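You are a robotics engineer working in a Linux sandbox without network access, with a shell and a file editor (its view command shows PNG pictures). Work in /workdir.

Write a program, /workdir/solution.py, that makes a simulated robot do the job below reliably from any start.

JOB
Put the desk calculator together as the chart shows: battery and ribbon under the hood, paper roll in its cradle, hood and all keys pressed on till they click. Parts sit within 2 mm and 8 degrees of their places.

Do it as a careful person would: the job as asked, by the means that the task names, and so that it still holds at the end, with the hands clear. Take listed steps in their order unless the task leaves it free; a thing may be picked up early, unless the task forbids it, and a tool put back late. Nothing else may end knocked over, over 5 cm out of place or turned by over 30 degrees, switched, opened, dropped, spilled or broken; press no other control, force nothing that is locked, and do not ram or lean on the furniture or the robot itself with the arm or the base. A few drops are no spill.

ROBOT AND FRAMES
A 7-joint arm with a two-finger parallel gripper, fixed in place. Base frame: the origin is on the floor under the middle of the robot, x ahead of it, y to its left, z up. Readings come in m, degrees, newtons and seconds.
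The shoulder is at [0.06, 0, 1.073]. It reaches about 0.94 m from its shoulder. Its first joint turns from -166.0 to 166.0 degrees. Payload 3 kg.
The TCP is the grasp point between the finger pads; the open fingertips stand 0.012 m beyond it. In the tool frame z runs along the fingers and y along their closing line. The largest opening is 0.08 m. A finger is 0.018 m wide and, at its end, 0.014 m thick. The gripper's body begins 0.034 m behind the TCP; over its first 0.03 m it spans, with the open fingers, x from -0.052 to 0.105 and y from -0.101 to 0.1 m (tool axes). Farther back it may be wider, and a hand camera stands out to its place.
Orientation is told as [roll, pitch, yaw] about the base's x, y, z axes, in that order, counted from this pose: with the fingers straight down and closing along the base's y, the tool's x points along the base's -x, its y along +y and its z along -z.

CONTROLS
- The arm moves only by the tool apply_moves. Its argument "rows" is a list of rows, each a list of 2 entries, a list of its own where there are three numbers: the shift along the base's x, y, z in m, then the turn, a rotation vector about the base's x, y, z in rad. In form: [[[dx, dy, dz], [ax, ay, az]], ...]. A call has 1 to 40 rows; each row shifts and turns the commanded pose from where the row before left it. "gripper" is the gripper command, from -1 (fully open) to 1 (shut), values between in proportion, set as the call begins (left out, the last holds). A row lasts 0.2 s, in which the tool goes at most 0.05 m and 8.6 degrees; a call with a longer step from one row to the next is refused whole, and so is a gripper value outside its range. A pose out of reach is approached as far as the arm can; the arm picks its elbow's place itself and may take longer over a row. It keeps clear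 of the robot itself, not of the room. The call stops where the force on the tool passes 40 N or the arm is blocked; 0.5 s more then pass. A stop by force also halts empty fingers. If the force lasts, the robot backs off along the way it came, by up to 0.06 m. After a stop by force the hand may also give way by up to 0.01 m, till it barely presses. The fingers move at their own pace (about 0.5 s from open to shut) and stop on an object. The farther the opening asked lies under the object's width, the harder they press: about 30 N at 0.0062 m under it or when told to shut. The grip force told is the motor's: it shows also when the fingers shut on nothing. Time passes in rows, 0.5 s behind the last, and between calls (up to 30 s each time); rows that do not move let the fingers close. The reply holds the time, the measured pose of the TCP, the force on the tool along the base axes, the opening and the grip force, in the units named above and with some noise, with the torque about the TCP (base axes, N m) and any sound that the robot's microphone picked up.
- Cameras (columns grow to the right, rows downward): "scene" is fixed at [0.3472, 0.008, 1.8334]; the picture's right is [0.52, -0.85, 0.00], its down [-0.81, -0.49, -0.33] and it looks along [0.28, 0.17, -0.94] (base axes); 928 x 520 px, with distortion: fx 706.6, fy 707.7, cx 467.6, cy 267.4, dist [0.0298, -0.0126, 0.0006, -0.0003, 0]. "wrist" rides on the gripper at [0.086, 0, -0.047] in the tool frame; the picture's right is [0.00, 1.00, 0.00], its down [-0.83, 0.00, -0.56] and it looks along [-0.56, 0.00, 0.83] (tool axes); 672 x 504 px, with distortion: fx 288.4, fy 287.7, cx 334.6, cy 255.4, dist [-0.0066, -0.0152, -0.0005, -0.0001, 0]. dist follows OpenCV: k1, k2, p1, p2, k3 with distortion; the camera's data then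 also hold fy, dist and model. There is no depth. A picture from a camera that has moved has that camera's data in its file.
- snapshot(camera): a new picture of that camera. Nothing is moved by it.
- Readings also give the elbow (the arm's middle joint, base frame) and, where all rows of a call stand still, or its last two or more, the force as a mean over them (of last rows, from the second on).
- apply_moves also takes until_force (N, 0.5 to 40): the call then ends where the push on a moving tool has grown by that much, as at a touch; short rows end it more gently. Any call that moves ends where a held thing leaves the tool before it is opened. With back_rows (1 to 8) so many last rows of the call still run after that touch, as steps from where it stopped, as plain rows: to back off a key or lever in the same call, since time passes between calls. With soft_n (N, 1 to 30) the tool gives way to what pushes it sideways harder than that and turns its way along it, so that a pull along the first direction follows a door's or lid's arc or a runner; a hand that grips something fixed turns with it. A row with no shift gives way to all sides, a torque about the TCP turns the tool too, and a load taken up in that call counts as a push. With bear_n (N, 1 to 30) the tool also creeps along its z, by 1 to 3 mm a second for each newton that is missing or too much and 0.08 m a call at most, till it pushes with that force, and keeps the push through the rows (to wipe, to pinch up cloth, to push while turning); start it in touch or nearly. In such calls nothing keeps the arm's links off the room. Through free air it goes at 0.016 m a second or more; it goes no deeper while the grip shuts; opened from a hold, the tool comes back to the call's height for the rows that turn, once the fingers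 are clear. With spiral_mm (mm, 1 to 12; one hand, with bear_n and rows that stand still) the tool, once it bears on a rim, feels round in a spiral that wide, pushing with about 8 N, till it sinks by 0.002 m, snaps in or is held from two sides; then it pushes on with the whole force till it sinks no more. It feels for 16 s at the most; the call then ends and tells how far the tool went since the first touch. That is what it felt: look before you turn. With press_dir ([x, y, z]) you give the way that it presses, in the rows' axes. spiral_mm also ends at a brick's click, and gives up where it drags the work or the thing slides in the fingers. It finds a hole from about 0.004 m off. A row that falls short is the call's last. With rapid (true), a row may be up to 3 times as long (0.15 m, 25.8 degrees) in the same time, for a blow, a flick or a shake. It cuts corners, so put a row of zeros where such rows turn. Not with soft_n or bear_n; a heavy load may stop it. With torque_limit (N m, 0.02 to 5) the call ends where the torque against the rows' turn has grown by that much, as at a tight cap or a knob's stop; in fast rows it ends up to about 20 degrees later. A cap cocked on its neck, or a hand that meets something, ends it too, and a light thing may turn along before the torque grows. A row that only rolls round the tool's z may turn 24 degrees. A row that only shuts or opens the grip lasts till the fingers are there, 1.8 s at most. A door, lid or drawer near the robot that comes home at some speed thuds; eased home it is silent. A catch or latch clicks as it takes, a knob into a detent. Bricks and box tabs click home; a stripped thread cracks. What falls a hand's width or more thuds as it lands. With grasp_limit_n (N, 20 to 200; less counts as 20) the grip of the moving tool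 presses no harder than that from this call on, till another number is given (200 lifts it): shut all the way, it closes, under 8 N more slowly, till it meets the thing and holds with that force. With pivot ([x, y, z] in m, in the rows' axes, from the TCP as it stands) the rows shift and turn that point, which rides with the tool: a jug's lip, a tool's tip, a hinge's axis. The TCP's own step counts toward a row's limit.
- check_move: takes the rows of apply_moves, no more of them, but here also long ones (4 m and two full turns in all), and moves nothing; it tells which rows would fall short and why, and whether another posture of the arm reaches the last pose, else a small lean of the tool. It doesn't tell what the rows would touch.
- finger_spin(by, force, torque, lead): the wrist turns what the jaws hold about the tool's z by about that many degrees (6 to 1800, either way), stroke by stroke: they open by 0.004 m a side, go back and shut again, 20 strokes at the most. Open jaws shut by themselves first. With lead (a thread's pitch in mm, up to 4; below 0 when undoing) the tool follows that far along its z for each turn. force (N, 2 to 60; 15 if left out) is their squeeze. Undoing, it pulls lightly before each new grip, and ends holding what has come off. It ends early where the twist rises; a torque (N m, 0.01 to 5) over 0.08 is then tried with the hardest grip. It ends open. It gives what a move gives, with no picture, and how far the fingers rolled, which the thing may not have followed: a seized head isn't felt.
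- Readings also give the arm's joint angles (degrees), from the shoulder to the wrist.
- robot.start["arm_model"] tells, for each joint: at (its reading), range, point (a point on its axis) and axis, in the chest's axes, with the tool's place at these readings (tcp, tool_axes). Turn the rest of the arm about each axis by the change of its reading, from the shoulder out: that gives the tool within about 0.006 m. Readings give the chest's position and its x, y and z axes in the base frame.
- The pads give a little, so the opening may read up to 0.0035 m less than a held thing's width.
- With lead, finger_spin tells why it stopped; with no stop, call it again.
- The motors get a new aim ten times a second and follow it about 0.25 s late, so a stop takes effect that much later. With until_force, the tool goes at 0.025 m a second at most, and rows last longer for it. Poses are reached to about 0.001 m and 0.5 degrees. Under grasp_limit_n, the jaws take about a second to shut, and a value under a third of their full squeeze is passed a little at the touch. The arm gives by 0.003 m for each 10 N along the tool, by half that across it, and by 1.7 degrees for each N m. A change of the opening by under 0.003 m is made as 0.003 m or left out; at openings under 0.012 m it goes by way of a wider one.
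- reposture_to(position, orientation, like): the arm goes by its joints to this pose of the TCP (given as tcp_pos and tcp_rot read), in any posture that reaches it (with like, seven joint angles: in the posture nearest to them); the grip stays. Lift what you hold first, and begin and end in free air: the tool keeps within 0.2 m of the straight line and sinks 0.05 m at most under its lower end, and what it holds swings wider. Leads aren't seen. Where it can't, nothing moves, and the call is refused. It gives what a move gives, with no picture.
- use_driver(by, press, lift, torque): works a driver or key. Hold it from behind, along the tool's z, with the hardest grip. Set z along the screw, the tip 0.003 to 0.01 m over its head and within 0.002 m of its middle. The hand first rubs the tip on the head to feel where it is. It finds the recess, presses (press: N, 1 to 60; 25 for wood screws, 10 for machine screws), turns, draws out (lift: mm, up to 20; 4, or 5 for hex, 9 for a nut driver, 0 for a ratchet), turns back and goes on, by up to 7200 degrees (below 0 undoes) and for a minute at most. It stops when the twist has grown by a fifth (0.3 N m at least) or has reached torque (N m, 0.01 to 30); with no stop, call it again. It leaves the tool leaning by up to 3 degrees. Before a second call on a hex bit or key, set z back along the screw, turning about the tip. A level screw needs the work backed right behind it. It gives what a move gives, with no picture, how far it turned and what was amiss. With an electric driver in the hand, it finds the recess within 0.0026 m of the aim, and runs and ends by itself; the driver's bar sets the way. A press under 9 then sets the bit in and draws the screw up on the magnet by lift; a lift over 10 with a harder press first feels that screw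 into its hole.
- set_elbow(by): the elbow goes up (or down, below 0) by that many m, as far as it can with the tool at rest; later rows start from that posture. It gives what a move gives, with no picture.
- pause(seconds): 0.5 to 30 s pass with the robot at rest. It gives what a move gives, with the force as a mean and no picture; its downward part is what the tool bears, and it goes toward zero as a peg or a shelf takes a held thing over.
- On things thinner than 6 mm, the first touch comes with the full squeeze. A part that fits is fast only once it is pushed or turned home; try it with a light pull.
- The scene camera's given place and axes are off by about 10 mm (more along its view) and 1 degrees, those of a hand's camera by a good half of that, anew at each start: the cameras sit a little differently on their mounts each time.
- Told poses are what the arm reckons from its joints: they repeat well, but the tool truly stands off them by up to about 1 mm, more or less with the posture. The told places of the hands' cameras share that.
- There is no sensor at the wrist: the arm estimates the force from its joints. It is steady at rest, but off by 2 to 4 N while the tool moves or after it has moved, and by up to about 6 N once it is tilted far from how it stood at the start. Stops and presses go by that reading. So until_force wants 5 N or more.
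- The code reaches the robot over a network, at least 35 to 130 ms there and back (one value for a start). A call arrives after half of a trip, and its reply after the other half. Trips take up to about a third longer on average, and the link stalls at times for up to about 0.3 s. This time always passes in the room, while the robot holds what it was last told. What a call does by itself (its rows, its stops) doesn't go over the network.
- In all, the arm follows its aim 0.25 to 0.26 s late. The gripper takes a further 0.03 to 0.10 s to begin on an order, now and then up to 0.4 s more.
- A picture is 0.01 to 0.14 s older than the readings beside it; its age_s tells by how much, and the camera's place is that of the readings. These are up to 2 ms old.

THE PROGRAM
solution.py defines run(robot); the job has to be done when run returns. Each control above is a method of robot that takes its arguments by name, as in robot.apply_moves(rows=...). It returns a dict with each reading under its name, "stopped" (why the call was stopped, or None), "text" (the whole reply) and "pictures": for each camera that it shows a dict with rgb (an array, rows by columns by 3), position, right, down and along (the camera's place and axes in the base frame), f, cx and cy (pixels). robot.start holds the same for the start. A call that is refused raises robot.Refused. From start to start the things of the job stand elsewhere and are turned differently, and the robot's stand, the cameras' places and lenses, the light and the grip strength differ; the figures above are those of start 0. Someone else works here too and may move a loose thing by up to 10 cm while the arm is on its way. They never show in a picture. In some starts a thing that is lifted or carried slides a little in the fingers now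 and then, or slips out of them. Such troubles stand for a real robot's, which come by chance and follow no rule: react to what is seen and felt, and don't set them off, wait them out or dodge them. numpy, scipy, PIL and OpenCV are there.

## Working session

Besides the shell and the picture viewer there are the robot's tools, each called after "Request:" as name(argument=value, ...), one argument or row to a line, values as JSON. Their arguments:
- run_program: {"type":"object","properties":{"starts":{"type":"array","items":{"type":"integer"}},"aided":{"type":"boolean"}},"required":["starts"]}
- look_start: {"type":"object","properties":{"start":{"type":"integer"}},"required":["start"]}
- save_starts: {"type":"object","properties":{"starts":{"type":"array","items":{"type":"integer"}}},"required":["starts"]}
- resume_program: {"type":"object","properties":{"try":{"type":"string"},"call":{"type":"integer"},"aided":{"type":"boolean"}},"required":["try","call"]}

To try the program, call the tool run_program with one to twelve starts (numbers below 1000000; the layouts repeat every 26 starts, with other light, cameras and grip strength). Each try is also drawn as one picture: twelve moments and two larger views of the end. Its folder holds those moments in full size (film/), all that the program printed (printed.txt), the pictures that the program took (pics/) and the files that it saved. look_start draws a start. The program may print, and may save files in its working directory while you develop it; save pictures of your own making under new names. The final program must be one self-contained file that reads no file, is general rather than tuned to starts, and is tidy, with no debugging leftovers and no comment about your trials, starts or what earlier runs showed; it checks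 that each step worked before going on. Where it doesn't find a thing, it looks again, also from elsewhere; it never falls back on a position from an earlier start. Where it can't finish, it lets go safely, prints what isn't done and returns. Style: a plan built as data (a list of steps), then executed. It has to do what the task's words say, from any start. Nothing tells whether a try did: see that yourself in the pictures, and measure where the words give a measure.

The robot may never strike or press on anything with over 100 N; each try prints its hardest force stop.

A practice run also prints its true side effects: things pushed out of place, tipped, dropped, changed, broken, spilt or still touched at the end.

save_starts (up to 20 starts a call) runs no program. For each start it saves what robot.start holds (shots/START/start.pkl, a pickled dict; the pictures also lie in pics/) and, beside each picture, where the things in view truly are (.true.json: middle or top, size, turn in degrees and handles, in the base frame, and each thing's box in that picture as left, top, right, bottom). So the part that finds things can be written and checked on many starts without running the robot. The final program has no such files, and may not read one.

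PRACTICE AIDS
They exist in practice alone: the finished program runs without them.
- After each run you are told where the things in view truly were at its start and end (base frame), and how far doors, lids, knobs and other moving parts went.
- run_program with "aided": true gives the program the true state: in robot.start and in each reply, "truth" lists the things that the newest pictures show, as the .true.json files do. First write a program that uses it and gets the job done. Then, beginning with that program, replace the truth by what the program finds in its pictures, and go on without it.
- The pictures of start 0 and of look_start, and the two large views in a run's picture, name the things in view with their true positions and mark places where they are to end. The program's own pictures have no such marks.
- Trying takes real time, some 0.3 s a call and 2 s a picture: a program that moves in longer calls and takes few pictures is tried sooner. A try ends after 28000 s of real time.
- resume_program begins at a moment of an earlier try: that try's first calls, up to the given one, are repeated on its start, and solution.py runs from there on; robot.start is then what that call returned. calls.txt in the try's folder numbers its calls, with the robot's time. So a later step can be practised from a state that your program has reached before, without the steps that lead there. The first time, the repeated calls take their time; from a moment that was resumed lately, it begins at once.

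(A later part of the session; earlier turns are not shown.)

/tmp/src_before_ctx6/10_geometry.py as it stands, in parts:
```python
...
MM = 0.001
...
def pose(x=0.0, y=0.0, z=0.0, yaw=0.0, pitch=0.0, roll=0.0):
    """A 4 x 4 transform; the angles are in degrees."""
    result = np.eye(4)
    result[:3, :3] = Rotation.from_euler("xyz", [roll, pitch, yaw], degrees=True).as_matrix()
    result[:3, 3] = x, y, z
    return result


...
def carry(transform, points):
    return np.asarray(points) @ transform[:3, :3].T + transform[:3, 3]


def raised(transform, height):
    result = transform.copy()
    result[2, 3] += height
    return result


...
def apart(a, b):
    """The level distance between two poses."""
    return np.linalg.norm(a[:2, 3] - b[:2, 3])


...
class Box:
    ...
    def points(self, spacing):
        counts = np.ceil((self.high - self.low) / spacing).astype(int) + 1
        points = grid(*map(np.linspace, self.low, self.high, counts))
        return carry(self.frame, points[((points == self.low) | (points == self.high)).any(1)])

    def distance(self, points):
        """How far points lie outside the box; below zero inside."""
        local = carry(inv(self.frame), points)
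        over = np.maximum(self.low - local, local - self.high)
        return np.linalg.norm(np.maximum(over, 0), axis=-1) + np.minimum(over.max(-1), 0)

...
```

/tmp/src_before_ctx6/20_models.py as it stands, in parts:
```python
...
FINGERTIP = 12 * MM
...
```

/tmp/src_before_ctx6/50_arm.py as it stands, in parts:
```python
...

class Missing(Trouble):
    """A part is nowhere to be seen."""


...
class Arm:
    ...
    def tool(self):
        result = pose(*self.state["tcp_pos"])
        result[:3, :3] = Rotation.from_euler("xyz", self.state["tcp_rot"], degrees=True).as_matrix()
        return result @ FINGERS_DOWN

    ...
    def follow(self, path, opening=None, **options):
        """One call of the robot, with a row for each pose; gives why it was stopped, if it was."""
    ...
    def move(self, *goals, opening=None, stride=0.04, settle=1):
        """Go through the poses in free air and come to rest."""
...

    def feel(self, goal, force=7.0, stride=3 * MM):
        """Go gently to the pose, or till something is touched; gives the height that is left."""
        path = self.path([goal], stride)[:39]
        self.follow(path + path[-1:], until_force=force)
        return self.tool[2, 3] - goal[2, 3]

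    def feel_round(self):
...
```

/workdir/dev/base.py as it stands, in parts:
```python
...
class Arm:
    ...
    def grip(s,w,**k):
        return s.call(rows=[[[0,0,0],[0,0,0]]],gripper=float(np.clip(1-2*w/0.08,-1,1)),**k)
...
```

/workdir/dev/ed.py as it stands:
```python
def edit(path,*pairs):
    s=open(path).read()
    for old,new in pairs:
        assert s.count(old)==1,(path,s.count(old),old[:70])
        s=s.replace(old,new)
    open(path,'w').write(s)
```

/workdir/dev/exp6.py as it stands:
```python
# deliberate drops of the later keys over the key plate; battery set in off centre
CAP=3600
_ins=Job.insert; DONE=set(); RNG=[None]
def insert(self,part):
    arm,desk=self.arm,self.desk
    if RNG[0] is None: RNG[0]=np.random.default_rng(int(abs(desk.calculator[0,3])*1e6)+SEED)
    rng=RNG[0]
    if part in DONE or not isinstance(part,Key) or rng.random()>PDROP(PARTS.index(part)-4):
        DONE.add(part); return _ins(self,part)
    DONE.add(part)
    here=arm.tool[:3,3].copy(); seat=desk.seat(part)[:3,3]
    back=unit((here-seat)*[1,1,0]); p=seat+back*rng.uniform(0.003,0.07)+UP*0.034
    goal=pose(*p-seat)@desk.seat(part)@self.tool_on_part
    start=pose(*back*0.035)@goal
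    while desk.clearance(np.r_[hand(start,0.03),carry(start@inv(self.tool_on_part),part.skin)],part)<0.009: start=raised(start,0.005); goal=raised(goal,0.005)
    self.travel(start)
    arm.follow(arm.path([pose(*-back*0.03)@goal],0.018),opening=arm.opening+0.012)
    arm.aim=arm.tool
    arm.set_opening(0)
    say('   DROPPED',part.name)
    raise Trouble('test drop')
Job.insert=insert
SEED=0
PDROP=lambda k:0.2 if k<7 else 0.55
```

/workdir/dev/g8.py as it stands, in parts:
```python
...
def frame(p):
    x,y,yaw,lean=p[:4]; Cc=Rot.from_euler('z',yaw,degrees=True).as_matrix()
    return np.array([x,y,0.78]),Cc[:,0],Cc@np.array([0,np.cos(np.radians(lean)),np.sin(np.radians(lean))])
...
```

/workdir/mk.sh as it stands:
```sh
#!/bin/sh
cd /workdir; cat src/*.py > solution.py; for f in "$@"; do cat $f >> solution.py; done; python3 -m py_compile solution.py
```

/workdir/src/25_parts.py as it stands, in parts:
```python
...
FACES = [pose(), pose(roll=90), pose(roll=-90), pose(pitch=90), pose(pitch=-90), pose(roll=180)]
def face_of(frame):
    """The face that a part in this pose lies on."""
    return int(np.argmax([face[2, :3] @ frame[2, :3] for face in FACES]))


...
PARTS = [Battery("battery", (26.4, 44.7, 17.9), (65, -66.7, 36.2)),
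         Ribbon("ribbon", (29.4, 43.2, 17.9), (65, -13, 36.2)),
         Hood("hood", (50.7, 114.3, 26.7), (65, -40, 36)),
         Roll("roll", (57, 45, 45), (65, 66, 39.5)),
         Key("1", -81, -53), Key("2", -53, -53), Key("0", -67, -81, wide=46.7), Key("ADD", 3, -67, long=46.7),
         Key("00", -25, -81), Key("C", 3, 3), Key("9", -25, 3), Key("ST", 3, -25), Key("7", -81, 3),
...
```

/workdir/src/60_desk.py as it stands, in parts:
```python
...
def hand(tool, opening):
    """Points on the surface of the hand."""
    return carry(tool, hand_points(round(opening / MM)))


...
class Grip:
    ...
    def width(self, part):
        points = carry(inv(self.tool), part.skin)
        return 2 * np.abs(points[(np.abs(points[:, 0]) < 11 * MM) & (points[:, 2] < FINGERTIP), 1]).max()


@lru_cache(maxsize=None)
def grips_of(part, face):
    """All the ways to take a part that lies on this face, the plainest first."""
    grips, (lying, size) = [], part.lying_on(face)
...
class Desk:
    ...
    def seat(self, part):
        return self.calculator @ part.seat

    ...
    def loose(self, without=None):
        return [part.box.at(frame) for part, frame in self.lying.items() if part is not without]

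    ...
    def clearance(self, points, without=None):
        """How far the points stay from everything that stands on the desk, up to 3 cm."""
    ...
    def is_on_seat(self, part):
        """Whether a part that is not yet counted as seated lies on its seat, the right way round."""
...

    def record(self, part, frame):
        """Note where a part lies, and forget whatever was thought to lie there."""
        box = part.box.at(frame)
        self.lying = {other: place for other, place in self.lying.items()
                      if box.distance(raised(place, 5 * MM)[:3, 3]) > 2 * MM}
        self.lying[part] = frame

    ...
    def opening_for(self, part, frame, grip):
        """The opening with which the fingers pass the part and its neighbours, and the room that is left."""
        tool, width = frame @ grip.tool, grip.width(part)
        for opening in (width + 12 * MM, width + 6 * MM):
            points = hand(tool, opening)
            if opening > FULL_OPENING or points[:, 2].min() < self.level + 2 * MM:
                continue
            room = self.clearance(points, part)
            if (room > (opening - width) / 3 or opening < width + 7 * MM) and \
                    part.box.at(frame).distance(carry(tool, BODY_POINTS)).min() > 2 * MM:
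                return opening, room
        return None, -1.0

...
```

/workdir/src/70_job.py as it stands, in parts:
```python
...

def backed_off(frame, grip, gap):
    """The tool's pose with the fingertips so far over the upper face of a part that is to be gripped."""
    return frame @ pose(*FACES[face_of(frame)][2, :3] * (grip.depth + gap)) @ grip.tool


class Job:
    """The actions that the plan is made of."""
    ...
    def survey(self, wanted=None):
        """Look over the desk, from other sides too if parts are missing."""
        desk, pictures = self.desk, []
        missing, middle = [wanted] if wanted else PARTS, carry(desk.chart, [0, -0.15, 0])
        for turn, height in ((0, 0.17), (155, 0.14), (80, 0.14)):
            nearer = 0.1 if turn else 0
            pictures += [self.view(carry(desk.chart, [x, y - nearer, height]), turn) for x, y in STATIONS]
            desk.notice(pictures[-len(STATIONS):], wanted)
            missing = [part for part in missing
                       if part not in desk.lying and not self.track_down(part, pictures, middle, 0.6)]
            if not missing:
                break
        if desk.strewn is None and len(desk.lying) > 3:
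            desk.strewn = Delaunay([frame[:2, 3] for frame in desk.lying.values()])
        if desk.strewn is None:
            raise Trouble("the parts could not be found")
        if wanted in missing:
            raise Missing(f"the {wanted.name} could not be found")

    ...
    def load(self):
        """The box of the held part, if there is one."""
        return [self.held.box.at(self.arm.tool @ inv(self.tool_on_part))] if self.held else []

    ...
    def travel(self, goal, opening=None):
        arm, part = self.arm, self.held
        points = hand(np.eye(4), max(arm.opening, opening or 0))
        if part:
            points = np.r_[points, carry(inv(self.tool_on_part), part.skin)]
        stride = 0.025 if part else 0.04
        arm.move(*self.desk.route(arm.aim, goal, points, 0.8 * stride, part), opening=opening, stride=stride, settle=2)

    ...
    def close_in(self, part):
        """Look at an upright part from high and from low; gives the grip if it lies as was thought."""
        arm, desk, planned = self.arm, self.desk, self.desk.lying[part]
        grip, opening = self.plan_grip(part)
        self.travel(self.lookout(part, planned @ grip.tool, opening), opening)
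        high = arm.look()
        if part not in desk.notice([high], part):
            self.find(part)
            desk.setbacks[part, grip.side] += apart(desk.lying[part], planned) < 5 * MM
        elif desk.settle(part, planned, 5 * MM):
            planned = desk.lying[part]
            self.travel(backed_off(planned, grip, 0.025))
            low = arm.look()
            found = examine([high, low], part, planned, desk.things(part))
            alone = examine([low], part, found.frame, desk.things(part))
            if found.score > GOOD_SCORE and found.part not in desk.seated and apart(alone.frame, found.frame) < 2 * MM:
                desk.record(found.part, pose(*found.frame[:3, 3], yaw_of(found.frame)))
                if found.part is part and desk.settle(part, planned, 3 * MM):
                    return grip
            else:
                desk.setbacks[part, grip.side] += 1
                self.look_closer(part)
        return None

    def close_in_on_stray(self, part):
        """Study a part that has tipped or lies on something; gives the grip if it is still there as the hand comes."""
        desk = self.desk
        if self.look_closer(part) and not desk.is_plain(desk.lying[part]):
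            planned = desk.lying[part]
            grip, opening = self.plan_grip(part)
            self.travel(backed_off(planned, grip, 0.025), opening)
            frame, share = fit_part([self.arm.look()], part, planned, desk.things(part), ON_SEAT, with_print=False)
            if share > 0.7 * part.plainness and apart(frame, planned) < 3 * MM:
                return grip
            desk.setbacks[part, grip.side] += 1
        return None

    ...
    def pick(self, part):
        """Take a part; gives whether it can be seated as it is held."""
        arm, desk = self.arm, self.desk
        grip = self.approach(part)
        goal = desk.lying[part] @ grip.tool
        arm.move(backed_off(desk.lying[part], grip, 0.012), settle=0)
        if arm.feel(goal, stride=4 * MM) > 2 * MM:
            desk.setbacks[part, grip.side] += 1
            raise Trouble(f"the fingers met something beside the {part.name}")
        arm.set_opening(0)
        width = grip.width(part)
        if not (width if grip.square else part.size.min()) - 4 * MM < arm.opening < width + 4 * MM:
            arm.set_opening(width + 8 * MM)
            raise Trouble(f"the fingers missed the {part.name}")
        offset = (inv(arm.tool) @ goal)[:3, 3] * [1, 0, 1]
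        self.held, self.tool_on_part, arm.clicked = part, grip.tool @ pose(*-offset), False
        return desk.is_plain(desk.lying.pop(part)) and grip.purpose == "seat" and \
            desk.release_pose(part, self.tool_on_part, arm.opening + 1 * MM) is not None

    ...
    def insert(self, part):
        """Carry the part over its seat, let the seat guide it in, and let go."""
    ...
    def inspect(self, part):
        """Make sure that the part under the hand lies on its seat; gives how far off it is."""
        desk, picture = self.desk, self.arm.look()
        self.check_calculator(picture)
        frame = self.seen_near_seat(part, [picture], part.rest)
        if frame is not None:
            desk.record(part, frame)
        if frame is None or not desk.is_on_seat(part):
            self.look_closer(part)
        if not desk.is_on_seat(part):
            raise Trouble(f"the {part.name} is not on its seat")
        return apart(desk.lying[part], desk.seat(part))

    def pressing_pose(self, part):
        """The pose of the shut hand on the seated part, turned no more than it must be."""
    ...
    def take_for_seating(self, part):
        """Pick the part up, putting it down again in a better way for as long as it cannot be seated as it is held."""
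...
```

```bash
cd /workdir; sed -n 868,1000p runs/030_start63/dev.txt | grep -v "look [0-9]" | cut -c1-170 | grep -v "^   #.*n[0-9]*   \[" | head -70
```

```text
   #496 t939 n4 op30  [-102.73 -23.61 97.17 | -0.2 -0.1 90.3] e(-0.3 0.6 0.6) w29.9 F(-0 1 -1) q(63 12 -11)  
   #497 t940 n1 op0  [-102.73 -23.61 97.17 | -0.2 -0.0 89.8] e(0.0 0.0 0.0) w0.0 F(0 0 -1) q(63 11 -11)  
   DROPPED 4
     TROUBLE install:4 test drop
 recover real 1006
  find:4 real 1006
   #498 t941 n5 op80  [-102.51 -24.30 169.87 | 0.1 0.1 74.3] e(0.1 -0.8 -0.3) w79.4 F(-1 1 -1) q(63 11 2)  
     -> notice 3:0.96 5:0.98
   #500 t945 n13 op80  [-102.21 -24.20 169.77 | 0.0 -0.0 -5.7] e(0.4 -0.7 -0.4) w79.4 F(-1 -0 -0) q(69 6 81)  
     -> notice 3:0.87
   #502 t951 n24 op80  [-102.41 -23.70 169.47 | 0.2 0.2 154.3] e(0.2 -0.2 -0.7) w79.4 F(-1 -1 0) q(56 19 -76)  
     -> notice 3:0.91 5:0.95
   #504 t955 n13 op80  [-102.71 -23.50 169.97 | 0.3 -0.1 -125.5] e(-0.1 -0.0 -0.2) w79.4 F(-1 0 0) q(47 28 -154)  
     -> notice 5:0.84 3:0.95
   track_down:4 real 1019
     -> hunt [('0.95', '[270.20 533.93 820.02 | 1.8 17.0 0.3]'), ('0.55', '[302.36 655.92 856.25 | -84.0 -9.4 -16.4]'), ('0.52', '[286.47 477.69 849.12 | -172.5 -3.1 6.5]
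    study:4 real 1026
   #506 t970 n36 op80  [-57.34 -18.96 145.99 | 0.1 0.2 -19.8] e(0.2 -0.1 -0.2) w79.4 F(-1 0 -0) q(74 -4 89)  
   #508 t973 n14 op80  [-45.96 -44.97 145.81 | 0.3 0.1 68.1] e(0.4 -0.1 -0.4) w79.4 F(-0 1 -0) q(61 8 2)  
   #510 t977 n14 op80  [-20.05 -33.69 145.75 | 0.4 0.1 155.9] e(0.3 -0.0 -0.4) w79.4 F(-1 0 -1) q(51 16 -85)  
   #512 t980 n15 op80  [-31.34 -8.28 145.53 | -0.1 -0.1 -112.0] e(0.2 -0.6 -0.6) w79.4 F(0 -0 -1) q(41 29 -171)  
     -> notice 3:0.91 5:0.75
     -> hunt [('0.94', '[270.05 533.75 819.88 | 0.9 17.7 0.1]'), ('0.47', '[298.18 534.68 836.47 | -168.7 31.8 5.4]'), ('0.46', '[279.46 505.51 831.56 | 156.8 61.7 -112.9
     -> study (True, '[270.20 533.93 820.02 | 1.8 17.0 0.3]', '[270.05 533.75 819.88 | 0.9 17.7 0.1]')
 install:4 real 1050
  pick:4 real 1050
   approach:4 real 1050
    study:4 real 1054
   #514 t1001 n38 op80  [-57.54 -19.46 146.09 | -0.0 0.1 -20.0] e(0.1 -0.5 0.1) w79.4 F(-0 1 -1) q(78 -7 88)  
   #516 t1005 n14 op80  [-45.96 -44.97 145.41 | 0.1 0.1 68.1] e(0.5 -0.1 -0.6) w79.4 F(-1 -0 -1) q(64 4 1)  
   #518 t1008 n14 op80  [-20.55 -33.39 145.55 | 0.3 0.1 156.0] e(-0.1 0.3 -0.4) w79.4 F(-3 0 0) q(54 12 -86)  
   #520 t1012 n15 op80  [-31.64 -7.78 145.73 | 0.1 -0.1 -111.9] e(0.0 -0.0 -0.2) w79.4 F(-1 -1 -0) q(44 25 -172)  
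     -> notice 3:0.92 5:0.79
     -> hunt [('0.91', '[269.96 533.87 819.86 | 0.8 18.5 -0.0]'), ('0.46', '[298.02 537.66 836.18 | -177.6 31.9 1.2]'), ('0.43', '[283.37 540.67 831.19 | 91.9 3.7 -2.6]')
     -> study (True, '[270.05 533.75 819.88 | 0.9 17.7 0.1]', '[269.96 533.87 819.86 | 0.8 18.5 -0.0]')
     -> plan_grip ('[-1.77 -3.07 22.18 | 0.0 -20.0 60.0]', 'move', 32, 112)
   #522 t1045 n29 op32  [-27.15 -29.67 87.65 | 16.4 -10.4 55.5] e(-0.1 0.3 0.1) w31.3 F(-1 1 -1) q(60 6 -22)  
     -> fit_part ('[-0.34 0.40 -0.21 | -0.1 -0.6 0.9]', 1.0, 0.83)
   #525 t1047 n5  uf [-31.87 -30.19 73.66 | 16.3 -10.4 55.5] e(4.2 -0.6 12.9) w31.3 F(-0 1 0) q(60 8 -23)  TOUCH  2: the force on the tool changed by
     TROUBLE pick:4 the fingers met something beside the 4
     TROUBLE install:4 the fingers met something beside the 4
 recover real 1145
 install:4 real 1146
  pick:4 real 1146
   approach:4 real 1146
    study:4 real 1183
   #527 t1076 n13 op80  [-57.14 -18.66 145.59 | -0.0 -0.2 -19.7] e(0.5 0.1 -0.3) w79.4 F(0 -1 -1) q(84 -14 86)  
   #529 t1079 n14 op80  [-45.96 -44.67 145.81 | 0.3 0.4 68.1] e(0.5 0.1 -0.1) w79.4 F(-1 1 -0) q(74 -5 -1)  
   #531 t1083 n14 op80  [-19.95 -33.69 145.75 | 0.1 -0.2 156.2] e(0.5 -0.1 -0.1) w79.4 F(-3 0 -2) q(63 3 -89)  
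   #533 t1086 n15 op80  [-30.94 -7.78 145.93 | -0.2 -0.0 -111.6] e(0.7 -0.2 0.1) w79.4 F(-0 -1 1) q(53 16 -175)  
     -> notice 3:0.90 5:0.85
     -> hunt [('0.94', '[269.87 533.87 819.82 | 1.1 18.4 0.1]'), ('0.47', '[293.80 536.96 841.81 | -179.4 6.4 -0.8]'), ('0.45', '[255.64 552.59 851.67 | -171.0 27.9 -88.2
     -> study (True, '[269.96 533.87 819.86 | 0.8 18.5 -0.0]', '[269.87 533.87 819.82 | 1.1 18.4 0.1]')
     -> plan_grip ('[-1.77 -3.07 22.18 | 0.0 -20.0 60.0]', 'move', 32, 112)
   #535 t1123 n29 op32  [-27.55 -29.87 87.55 | 16.8 -10.7 55.1] e(-0.3 0.3 -0.0) w31.1 F(0 -1 -1) q(67 0 -25)  
     -> fit_part ('[-0.09 0.59 -0.22 | 0.0 -0.5 1.2]', 1.0, 0.78)
   #538 t1125 n5  uf [-32.27 -29.99 73.56 | 16.5 -11.0 55.0] e(3.9 -0.3 12.8) w30.9 F(-0 1 3) q(67 1 -27)  TOUCH  3: the force on the tool changed by
     TROUBLE pick:4 the fingers met something beside the 4
     TROUBLE install:4 the fingers met something beside the 4
 recover real 1276
 install:4 real 1277
  pick:4 real 1277
   approach:4 real 1277
    study:4 real 1310
   #540 t1159 n13 op80  [-57.64 -19.16 146.19 | 0.1 0.3 -19.8] e(0.1 -0.3 0.3) w80.1 F(-0 -2 -2) q(91 -21 84)  
   #542 t1162 n14 op80  [-46.16 -44.67 145.61 | 0.2 0.1 68.3] e(0.4 0.1 -0.3) w80.1 F(-1 1 -1) q(79 -11 -3)  
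   #544 t1166 n14 op80  [-20.55 -33.29 145.75 | 0.2 -0.5 156.3] e(0.0 0.3 -0.1) w80.1 F(-2 -0 -1) q(68 -2 -91)  
   #546 t1170 n15 op80  [-32.24 -7.68 146.03 | 0.0 0.1 -111.9] e(-0.5 -0.0 0.2) w80.1 F(-1 -1 -1) q(58 11 -176)  
     -> notice 3:0.92 5:0.83
     -> hunt [('0.93', '[269.80 533.69 820.03 | 0.7 18.0 -0.2]'), ('0.44', '[292.13 537.69 842.95 | 175.8 -1.0 -2.2]'), ('0.41', '[255.43 552.36 851.85 | -170.1 35.5 -88.
```

```bash
cd /workdir; grep -n "stopped in\|stopped" runs/030_start65/dev.txt | cut -c1-250 | head
```

```text
221:   #135 t215 n17   [192.46 -20.49 51.93 | -0.2 0.1 117.7] e(127.5 19.1 -31.8) w0.0 F(-1 0 -2) q(0 4 -60)  stopped in row 7: the held thing left the tool; the commanded pose is now the measured one
222:     TROUBLE insert:hood a move was stopped: stopped in row 7: the held thing left the tool; the commanded pose is now the measured one
223:     TROUBLE install:hood a move was stopped: stopped in row 7: the held thing left the tool; the commanded pose is now the measured one
301:   #177 t284 n27   [-255.74 40.17 67.34 | 0.1 -0.2 136.3] e(-320.7 -25.7 -45.3) w0.0 F(1 -1 -2) q(26 25 -21)  stopped in row 6: the held thing left the tool; the commanded pose is now the measured one
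302:     TROUBLE insert:roll a move was stopped: stopped in row 6: the held thing left the tool; the commanded pose is now the measured one
303:     TROUBLE install:roll a move was stopped: stopped in row 6: the held thing left the tool; the commanded pose is now the measured one
471:   #265 t445 n3  spiral [3.07 -68.60 63.59 | 0.2 -0.0 90.3] e(0.5 -1.0 -4.6) w17.8 F(-1 -0 4) q(49 -26 -25)  stopped in row 3: it sank and bears again, or is held from two sides; the commanded pose is now the measured one
502:   #282 t472 n31   [-234.06 -59.35 58.92 | -0.0 0.2 103.0] e(-138.4 14.2 -37.3) w0.0 F(-1 -0 -1) q(82 -28 -8)  stopped in row 16: the held thing left the tool; the commanded pose is now the measured one
503:     TROUBLE install:00 a move was stopped: stopped in row 16: the held thing left the tool; the commanded pose is now the measured one
531:   #296 t497 n3  spiral [-24.81 -81.56 62.52 | 0.6 -0.2 0.0] e(0.2 -0.0 -4.2) w18.4 F(0 -2 4) q(79 -51 61)  stopped in row 3: it sank and bears again, or is held from two sides; the commanded pose is now the measured one
```

```bash
cd /workdir; sed -n 868,1000p runs/030_start63/dev.txt | grep -A7 "plan_grip" | cut -c1-190; grep -n "look" runs/030_start63/dev.txt | awk -F: '$1>900 && $1<925'
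```

```text
     -> plan_grip ('[-1.77 -3.07 22.18 | 0.0 -20.0 60.0]', 'move', 32, 112)
   #522 t1045 n29 op32  [-27.15 -29.67 87.65 | 16.4 -10.4 55.5] e(-0.1 0.3 0.1) w31.3 F(-1 1 -1) q(60 6 -22)  
   #523 look 141
     -> fit_part ('[-0.34 0.40 -0.21 | -0.1 -0.6 0.9]', 1.0, 0.83)
   #524 t1046 n1   [-30.37 -30.08 75.36 | 16.4 -10.5 55.5] e(0.8 -0.3 0.1) w31.3 F(-1 1 -1) q(60 7 -23)  
   #525 t1047 n5  uf [-31.87 -30.19 73.66 | 16.3 -10.4 55.5] e(4.2 -0.6 12.9) w31.3 F(-0 1 0) q(60 8 -23)  TOUCH  2: the force on the tool changed by
     TROUBLE pick:4 the fingers met something beside the 4
     TROUBLE install:4 the fingers met something beside the 4
--
     -> plan_grip ('[-1.77 -3.07 22.18 | 0.0 -20.0 60.0]', 'move', 32, 112)
   #535 t1123 n29 op32  [-27.55 -29.87 87.55 | 16.8 -10.7 55.1] e(-0.3 0.3 -0.0) w31.1 F(0 -1 -1) q(67 0 -25)  
   #536 look 146
     -> fit_part ('[-0.09 0.59 -0.22 | 0.0 -0.5 1.2]', 1.0, 0.78)
   #537 t1124 n1   [-31.07 -29.79 74.96 | 16.8 -10.7 55.1] e(0.3 0.2 -0.3) w31.1 F(1 1 -1) q(67 1 -27)  
   #538 t1125 n5  uf [-32.27 -29.99 73.56 | 16.5 -11.0 55.0] e(3.9 -0.3 12.8) w30.9 F(-0 1 3) q(67 1 -27)  TOUCH  3: the force on the tool changed by
     TROUBLE pick:4 the fingers met something beside the 4
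     TROUBLE install:4 the fingers met something beside the 4
--
     -> plan_grip ('[-0.90 -1.56 22.64 | -0.0 -10.0 60.0]', 'move', 32, 102)
   #548 t1206 n28 op32  [-26.44 -28.67 88.55 | 15.7 -1.2 58.0] e(0.2 -0.0 0.5) w31.6 F(-0 -0 -0) q(75 -10 -19)  
   #549 look 151
     -> fit_part ('[-0.08 0.45 -0.34 | -0.1 -0.7 0.5]', 1.0, 0.84)
   #550 t1207 n1   [-30.27 -28.68 75.66 | 15.6 -1.2 58.1] e(0.4 -0.2 -0.1) w31.6 F(-0 -0 -0) q(75 -10 -20)  
   #551 t1208 n5  uf [-31.37 -28.58 75.26 | 15.6 -1.2 58.0] e(4.1 -0.3 14.1) w31.5 F(-2 -2 0) q(75 -10 -20)  TOUCH  3: the force on the tool changed by
     TROUBLE pick:4 the fingers met something beside the 4
     TROUBLE install:4 the fingers met something beside the 4
--
     -> plan_grip ('[-1.77 -3.07 22.18 | 0.0 -20.0 60.0]', 'move', 32, 112)
   #561 t1289 n29 op32  [-27.85 -29.77 87.85 | 15.7 -10.6 55.6] e(-0.2 -0.1 0.3) w30.9 F(-1 -0 0) q(78 -11 -28)  
   #562 look 156
     -> fit_part ('[-0.15 0.52 -0.16 | -0.0 -0.4 0.7]', 1.0, 0.83)
   #563 t1290 n1   [-31.37 -29.48 75.36 | 15.7 -10.7 55.6] e(0.3 0.1 0.2) w30.9 F(0 1 0) q(78 -9 -29)  
   #564 t1291 n5  uf [-32.37 -30.39 72.86 | 15.6 -10.7 55.6] e(4.0 -0.9 12.3) w30.9 F(0 -1 2) q(77 -9 -29)  TOUCH  3: the force on the tool changed by
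     TROUBLE pick:4 the fingers met something beside the 4
     TROUBLE install:4 the fingers met something beside the 4
905:   #515 look 137
907:   #517 look 138
909:   #519 look 139
911:   #521 look 140
917:   #523 look 141
```

```bash
cd /workdir; ls runs/030_start63 runs/030_start65; grep -n "40 N\|over 40\|passed 40\|force" runs/030_start65/calls.txt | grep -v until_force | head -5; sed -n 1,3p runs/030_start65/calls.txt | cut -c1-200;  grep -n "TOUCH" runs/030_start65/dev.txt | grep -v " uf " | cut -c1-200; grep -n "passed\|blocked" runs/030_start65/dev.txt | cut -c1-260
```

```text
runs/030_start63:
calls.txt
dev.txt
film
film.png
log.pkl
pics
printed.txt
solution.py

runs/030_start65:
calls.txt
dev.txt
film
film.png
log.pkl
pics
printed.txt
solution.py
1 1.0 s apply_moves
2 1.1 s snapshot
3 5.9 s apply_moves
928:   #526 t971 n1 op0  [154.42 -3.60 22.04 | 0.1 -0.1 179.9] e(-0.1 -0.2 0.7) w17.8 F(-1 -1 2) q(5 3 -118)  stopped in row 1: the force on the tool passed its limit at 40 N (the readings are from after the stop); the commanded pose is now the measured one
```

```bash
cd /workdir; cat > /tmp/e2.py <<'EOF'
import sys; sys.path.insert(0,'dev')
from ed import edit
edit('src/60_desk.py',
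('''        return 2 * np.abs(points[(np.abs(points[:, 0]) < 11 * MM) & (points[:, 2] < FINGERTIP), 1]).max()
''','''        return 2 * np.abs(points[(np.abs(points[:, 0]) < 11 * MM) & (points[:, 2] < FINGERTIP), 1]).max()

    def over(self, frame, gap=0.0):
        """The tool's pose with the fingertips so high over the upper face of a part that lies in this frame."""
        return raised(frame @ pose(*FACES[face_of(frame)][2, :3] * self.depth) @ self.tool, gap)
'''),
('''            room = self.clearance(points, part)
            if (room > (opening - width) / 3''','''            room = self.clearance(points, part)
            if room > 0 and apart(tool, grip.over(frame)) > 0.5 * MM:
                room = min(room, self.clearance(hand(grip.over(frame), opening), part))
            if (room > (opening - width) / 3'''))
edit('src/70_job.py',
('''def backed_off(frame, grip, gap):
    """The tool's pose with the fingertips so far over the upper face of a part that is to be gripped."""
    return frame @ pose(*FACES[face_of(frame)][2, :3] * (grip.depth + gap)) @ grip.tool


''',''),
('''            self.travel(backed_off(planned, grip, 0.025))
''','''            self.travel(grip.over(planned, 0.025))
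'''),
('''            self.travel(backed_off(planned, grip, 0.025), opening)
''','''            self.travel(grip.over(planned, 0.025), opening)
'''),
('''        arm.move(backed_off(desk.lying[part], grip, 0.012), settle=0)
        if arm.feel(goal, stride=4 * MM) > 2 * MM:
''','''        arm.move(grip.over(desk.lying[part], 0.012), settle=0)
        if arm.feel(grip.over(desk.lying[part], 0.1 * MM), goal, stride=4 * MM) > 2 * MM:
'''))
edit('src/50_arm.py',
('''    def feel(self, goal, force=7.0, stride=3 * MM):
        """Go gently to the pose, or till something is touched; gives the height that is left."""
        path = self.path([goal], stride)[:39]
        self.follow(path + path[-1:], until_force=force)
        return self.tool[2, 3] - goal[2, 3]
''','''    def feel(self, *goals, force=7.0, stride=3 * MM):
        """Go gently through the poses, or till something is touched; gives the height that is left."""
        path = self.path(goals, stride)[:39]
        self.follow(path + path[-1:], until_force=force)
        return self.tool[2, 3] - goals[-1][2, 3]
'''))
EOF
python3 /tmp/e2.py; sed -i 's/grip.over(desk.lying\[part\], 0.1 \* MM), goal/grip.over(desk.lying[part]), goal/' src/70_job.py; grep -n "feel(" src/*.py; grep -n backed_off src/*.py dev/hooks.py
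cat > dev/resume.py <<'EOF'
# resume: take the state from a look of an earlier try
_D=pickle.load(open('/workdir/runs/%s/log.pkl'%RUN,'rb')); _E=_D['log'][LOOK]
_init=Job.__init__
def init(self,robot):
    _init(self,robot); by={p.name:p for p in PARTS}
    self.arm.mount=_E['mount']; d=self.desk; d.calculator=_E['calc']; d.chart=_D['chart']
    d.seated=[by[n] for n in _E['seated']]; d.lying={by[n]:f for n,f in _E['lying'].items()}
    first=next(e for e in _D['log'] if len(e['lying'])>15)
    d.strewn=Delaunay([f[:2,3] for f in first['lying'].values()]); JOB[0]=self
Job.__init__=init
PLAN=[s for s in PLAN[4:] if not s.arguments or s.arguments[0].name not in _E['seated']]
EOF
echo "RUN='030_start63'; LOOK=141; CAP=2500" > /tmp/r.py; ./mk.sh dev/hooks.py /tmp/r.py dev/resume.py; sed -n 510,524p runs/030_start63/calls.txt; python3 - <<'EOF'
import pickle
D=pickle.load(open('/workdir/runs/030_start63/log.pkl','rb')); e=D['log'][141]; print(e['seated'],list(e['lying']))
EOF
```

```text
src/50_arm.py:145:    def feel(self, *goals, force=7.0, stride=3 * MM):
src/70_job.py:279:        if arm.feel(grip.over(desk.lying[part]), goal, stride=4 * MM) > 2 * MM:
src/70_job.py:299:        arm.feel(raised(goal, -0.5 * MM), force=6, stride=2 * MM)
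src/70_job.py:339:        if arm.feel(goal, force=8, stride=1.5 * MM) > 0.8 * MM and self.height_over_seat() > 3 * MM:
src/70_job.py:395:        if arm.feel(raised(home, -2 * MM), force=6, stride=2 * MM) < 6 * MM:
src/70_job.py:467:                if arm.feel(raised(arm.aim, -0.1), force=6) > 2 * MM:
510 976.8 s apply_moves
511 976.8 s snapshot
512 980.4 s apply_moves
513 980.5 s snapshot
514 1001.3 s apply_moves
515 1001.4 s snapshot
516 1004.8 s apply_moves
517 1004.8 s snapshot
518 1008.2 s apply_moves
519 1008.3 s snapshot
520 1011.9 s apply_moves
521 1012.0 s snapshot
522 1045.2 s apply_moves
523 1045.2 s snapshot
524 1046.0 s apply_moves
['battery', 'ribbon', 'hood', 'roll', '1', '2', '0', 'ADD', '00', 'C', '9', 'ST', '7', '8'] ['6', '3', '5', '4']
```

Request:
resume_program(
  try="030_start63",
  call=521,
  aided=true,
)

```text
start 63: the program ran to its end; ended at 1715 s after 198 calls; force stops 1, the hardest at 40 N; side effects: dc five is still touched; picture: runs/031_start63/film.png
truly, at the start (base frame, m): desk calculator middle [0.31, 0.56, 0.813], turned 0.0 degrees; block battery middle [0.556, 0.476, 0.789], turned -172.0 degrees; ribbon cassette middle [0.57, 0.658, 0.789], turned 2.0 degrees; calculator paper roll middle [-0.048, 0.58, 0.802], turned 123.0 degrees; seven keycap middle [0.142, 0.504, 0.787], turned 46.0 degrees; eight keycap middle [0.61, 0.59, 0.787], turned 1.0 degrees; nine keycap middle [0.112, 0.566, 0.787], turned 142.0 degrees; clear keycap middle [0.165, 0.668, 0.787], turned 123.0 degrees; four keycap middle [0.607, 0.528, 0.787], turned 10.0 degrees; five keycap middle [0.068, 0.515, 0.787], turned 37.0 degrees; six keycap middle [0.461, 0.658, 0.787], turned -17.0 degrees; subtotal keycap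 middle [0.537, 0.541, 0.787], turned 169.0 degrees; one keycap middle [0.475, 0.595, 0.787], turned 105.0 degrees; two keycap middle [0.493, 0.445, 0.787], turned 27.0 degrees; three keycap middle [0.166, 0.454, 0.787], turned 85.0 degrees; add keycap middle [0.052, 0.597, 0.787], turned -52.0 degrees
truly, at the end (base frame, m): desk calculator middle [0.31, 0.56, 0.813], turned 0.0 degrees; block battery middle [0.376, 0.495, 0.825], turned 0.0 degrees; ribbon cassette middle [0.376, 0.547, 0.825], turned 0.0 degrees; calculator paper roll middle [0.377, 0.626, 0.842], turned 0.0 degrees; seven keycap middle [0.23, 0.563, 0.828], turned 0.0 degrees; eight keycap middle [0.258, 0.563, 0.828], turned 1.0 degrees; nine keycap middle [0.286, 0.563, 0.828], turned 0.0 degrees; clear keycap middle [0.314, 0.563, 0.828], turned 0.0 degrees; four keycap middle [0.273, 0.542, 0.826], turned 180.0 degrees; five keycap middle [0.251, 0.538, 0.836], turned -1.0 degrees; six keycap middle [0.147, 0.534, 0.787], turned -58.0 degrees; subtotal keycap middle [0.314, 0.535, 0.828], turned 1.0 degrees; one keycap middle [0.23, 0.507, 0.828], turned 0.0 degrees; two keycap middle [0.258, 0.507, 0.828], turned -1.0 degrees; three keycap middle [0.286, 0.507, 0.828], turned 0.0 degrees; add keycap middle [0.314, 0.493, 0.828], turned 0.0 degrees
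fit the 4: the hand cannot get at the 4
fit the 4: the hand cannot get at the 4
fit the 4: the hand cannot get at the 4
fit the 4: the hand cannot get at the 4
fit the 4: the hand cannot get at the 4
fit the 6: the 6 does not go in
fit the 6: the 6 does not go in
fit the 6: the 6 does not go in
fit the 6: the 6 does not go in
fit the 6: the 6 does not go in
fit the 5: the 5 does not go in
y", line 1923, in run
    try: _run(robot)
         ~~~~^^^^^^^
  File "solution.py", line 1827, in run
    if carry_out(step, job):
       ~~~~~~~~~^^^^^^^^^^^
  File "solution.py", line 1818, in carry_out
    if isinstance(attempt("get clear", job.recover) or trouble, Missing):
                  ~~~~~~~^^^^^^^^^^^^^^^^^^^^^^^^^^
  File "solution.py", line 1806, in attempt
    action(*arguments)
    ~~~~~~^^^^^^^^^^^^
  File "solution.py", line 1877, in g
    if time.time()-T0>CAP: raise RuntimeError('time cap')
                           ^^^^^^^^^^^^^^^^^^^^^^^^^^^^^^
RuntimeError: time cap

seated 15 real 2524
```

```bash
cd /workdir; cat > /tmp/e3.py <<'EOF'
import sys; sys.path.insert(0,'dev')
from ed import edit
edit('src/50_arm.py',
('''class Missing(Trouble):
    """A part is nowhere to be seen."""
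''','''class Futile(Trouble):
    """Trying the step again at once would not help."""
'''))
edit('src/80_plan.py',('or trouble, Missing)','or trouble, Futile)'))
edit('src/60_desk.py',
('''    def record(self, part, frame):
''','''    def seat_is_taken(self, part):
        """Whether another part has come to lie where this one belongs."""
        points = carry(self.seat(part), part.skin)
        return any(box.distance(points).min() < -1.5 * MM for box in self.loose(part))

    def record(self, part, frame):
'''))
edit('src/70_job.py',
('raise Missing(','raise Futile('),
('''        if not desk.is_on_seat(part):
            self.take_for_seating(part)
''','''        if not desk.is_on_seat(part):
            if desk.seat_is_taken(part):
                raise Futile(f"another part lies on the seat of the {part.name}")
            self.take_for_seating(part)
'''))
EOF
python3 /tmp/e3.py; grep -n "Missing" src/*.py dev/hooks.py; grep -n "passed its limit" runs/031_start63/dev.txt | cut -c1-200; grep -n -B12 "passed its limit" runs/031_start63/dev.txt | cut -c1-150 | tail -16
```

```text
265:   #132 t1591 n8  uf [-148.34 -40.40 21.42 | -0.0 0.1 29.9] e(0.4 0.5 0.6) w18.0 F(0 0 0) q(79 0 49)  stopped in row 8: the force on the tool passed its limit at 40 N (the readings are from after 
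253-     -> fit_calculator ('[-0.13 -0.16 0.13 | -0.0 -0.0 -0.0]', 1.0, 43)
254-   #126 t1575 n1   [-23.63 -25.27 76.19 | 0.1 -0.1 89.9] e(0.6 -0.2 1.1) w18.0 F(-0 1 4) q(62 5 -21)  
255-   #127 t1576 n6  uf [-23.63 -24.57 76.29 | -0.0 -0.1 89.9] e(0.6 0.5 8.2) w18.0 F(1 0 2) q(62 5 -21)  TOUCH  4: the force on the tool changed by
256-   #128 t1584 n3  spiral [-18.14 -25.68 70.98 | 0.1 -0.1 89.9] e(6.0 -0.5 -5.3) w18.0 F(0 -0 6) q(62 5 -21)  stopped in row 3: it sank and bears a
257-   #129 t1585 n2   [-18.04 -25.69 70.98 | 0.1 -0.1 89.9] e(0.1 -0.0 -0.0) w18.0 F(-1 1 2) q(62 5 -21)  
258-     TROUBLE insert:6 the 6 does not go in
259-     TROUBLE install:6 the 6 does not go in
260- recover real 2330
261-   #130 t1586 n2   [-18.39 -25.35 99.88 | -0.0 -0.0 89.9] e(-0.3 0.3 -1.1) w18.0 F(-1 0 0) q(61 5 -21)  
262-  set_down real 2331
263-     -> free_place ('[162.00 519.58 780.88 | 0.0 0.0 -60.0]', '[162.00 519.58 780.88 | 0.0 0.0 -60.0]')
264-   #131 t1589 n13   [-148.62 -40.89 33.72 | -0.0 0.1 29.9] e(0.1 0.0 0.4) w18.0 F(-1 -0 1) q(79 0 49)  
265:   #132 t1591 n8  uf [-148.34 -40.40 21.42 | -0.0 0.1 29.9] e(0.4 0.5 0.6) w18.0 F(0 0 0) q(79 0 49)  stopped in row 8: the force on the tool pass
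```

```bash
cd /workdir; ./mk.sh dev/hooks.py dev/exp6.py
```

```text
(no output)
```

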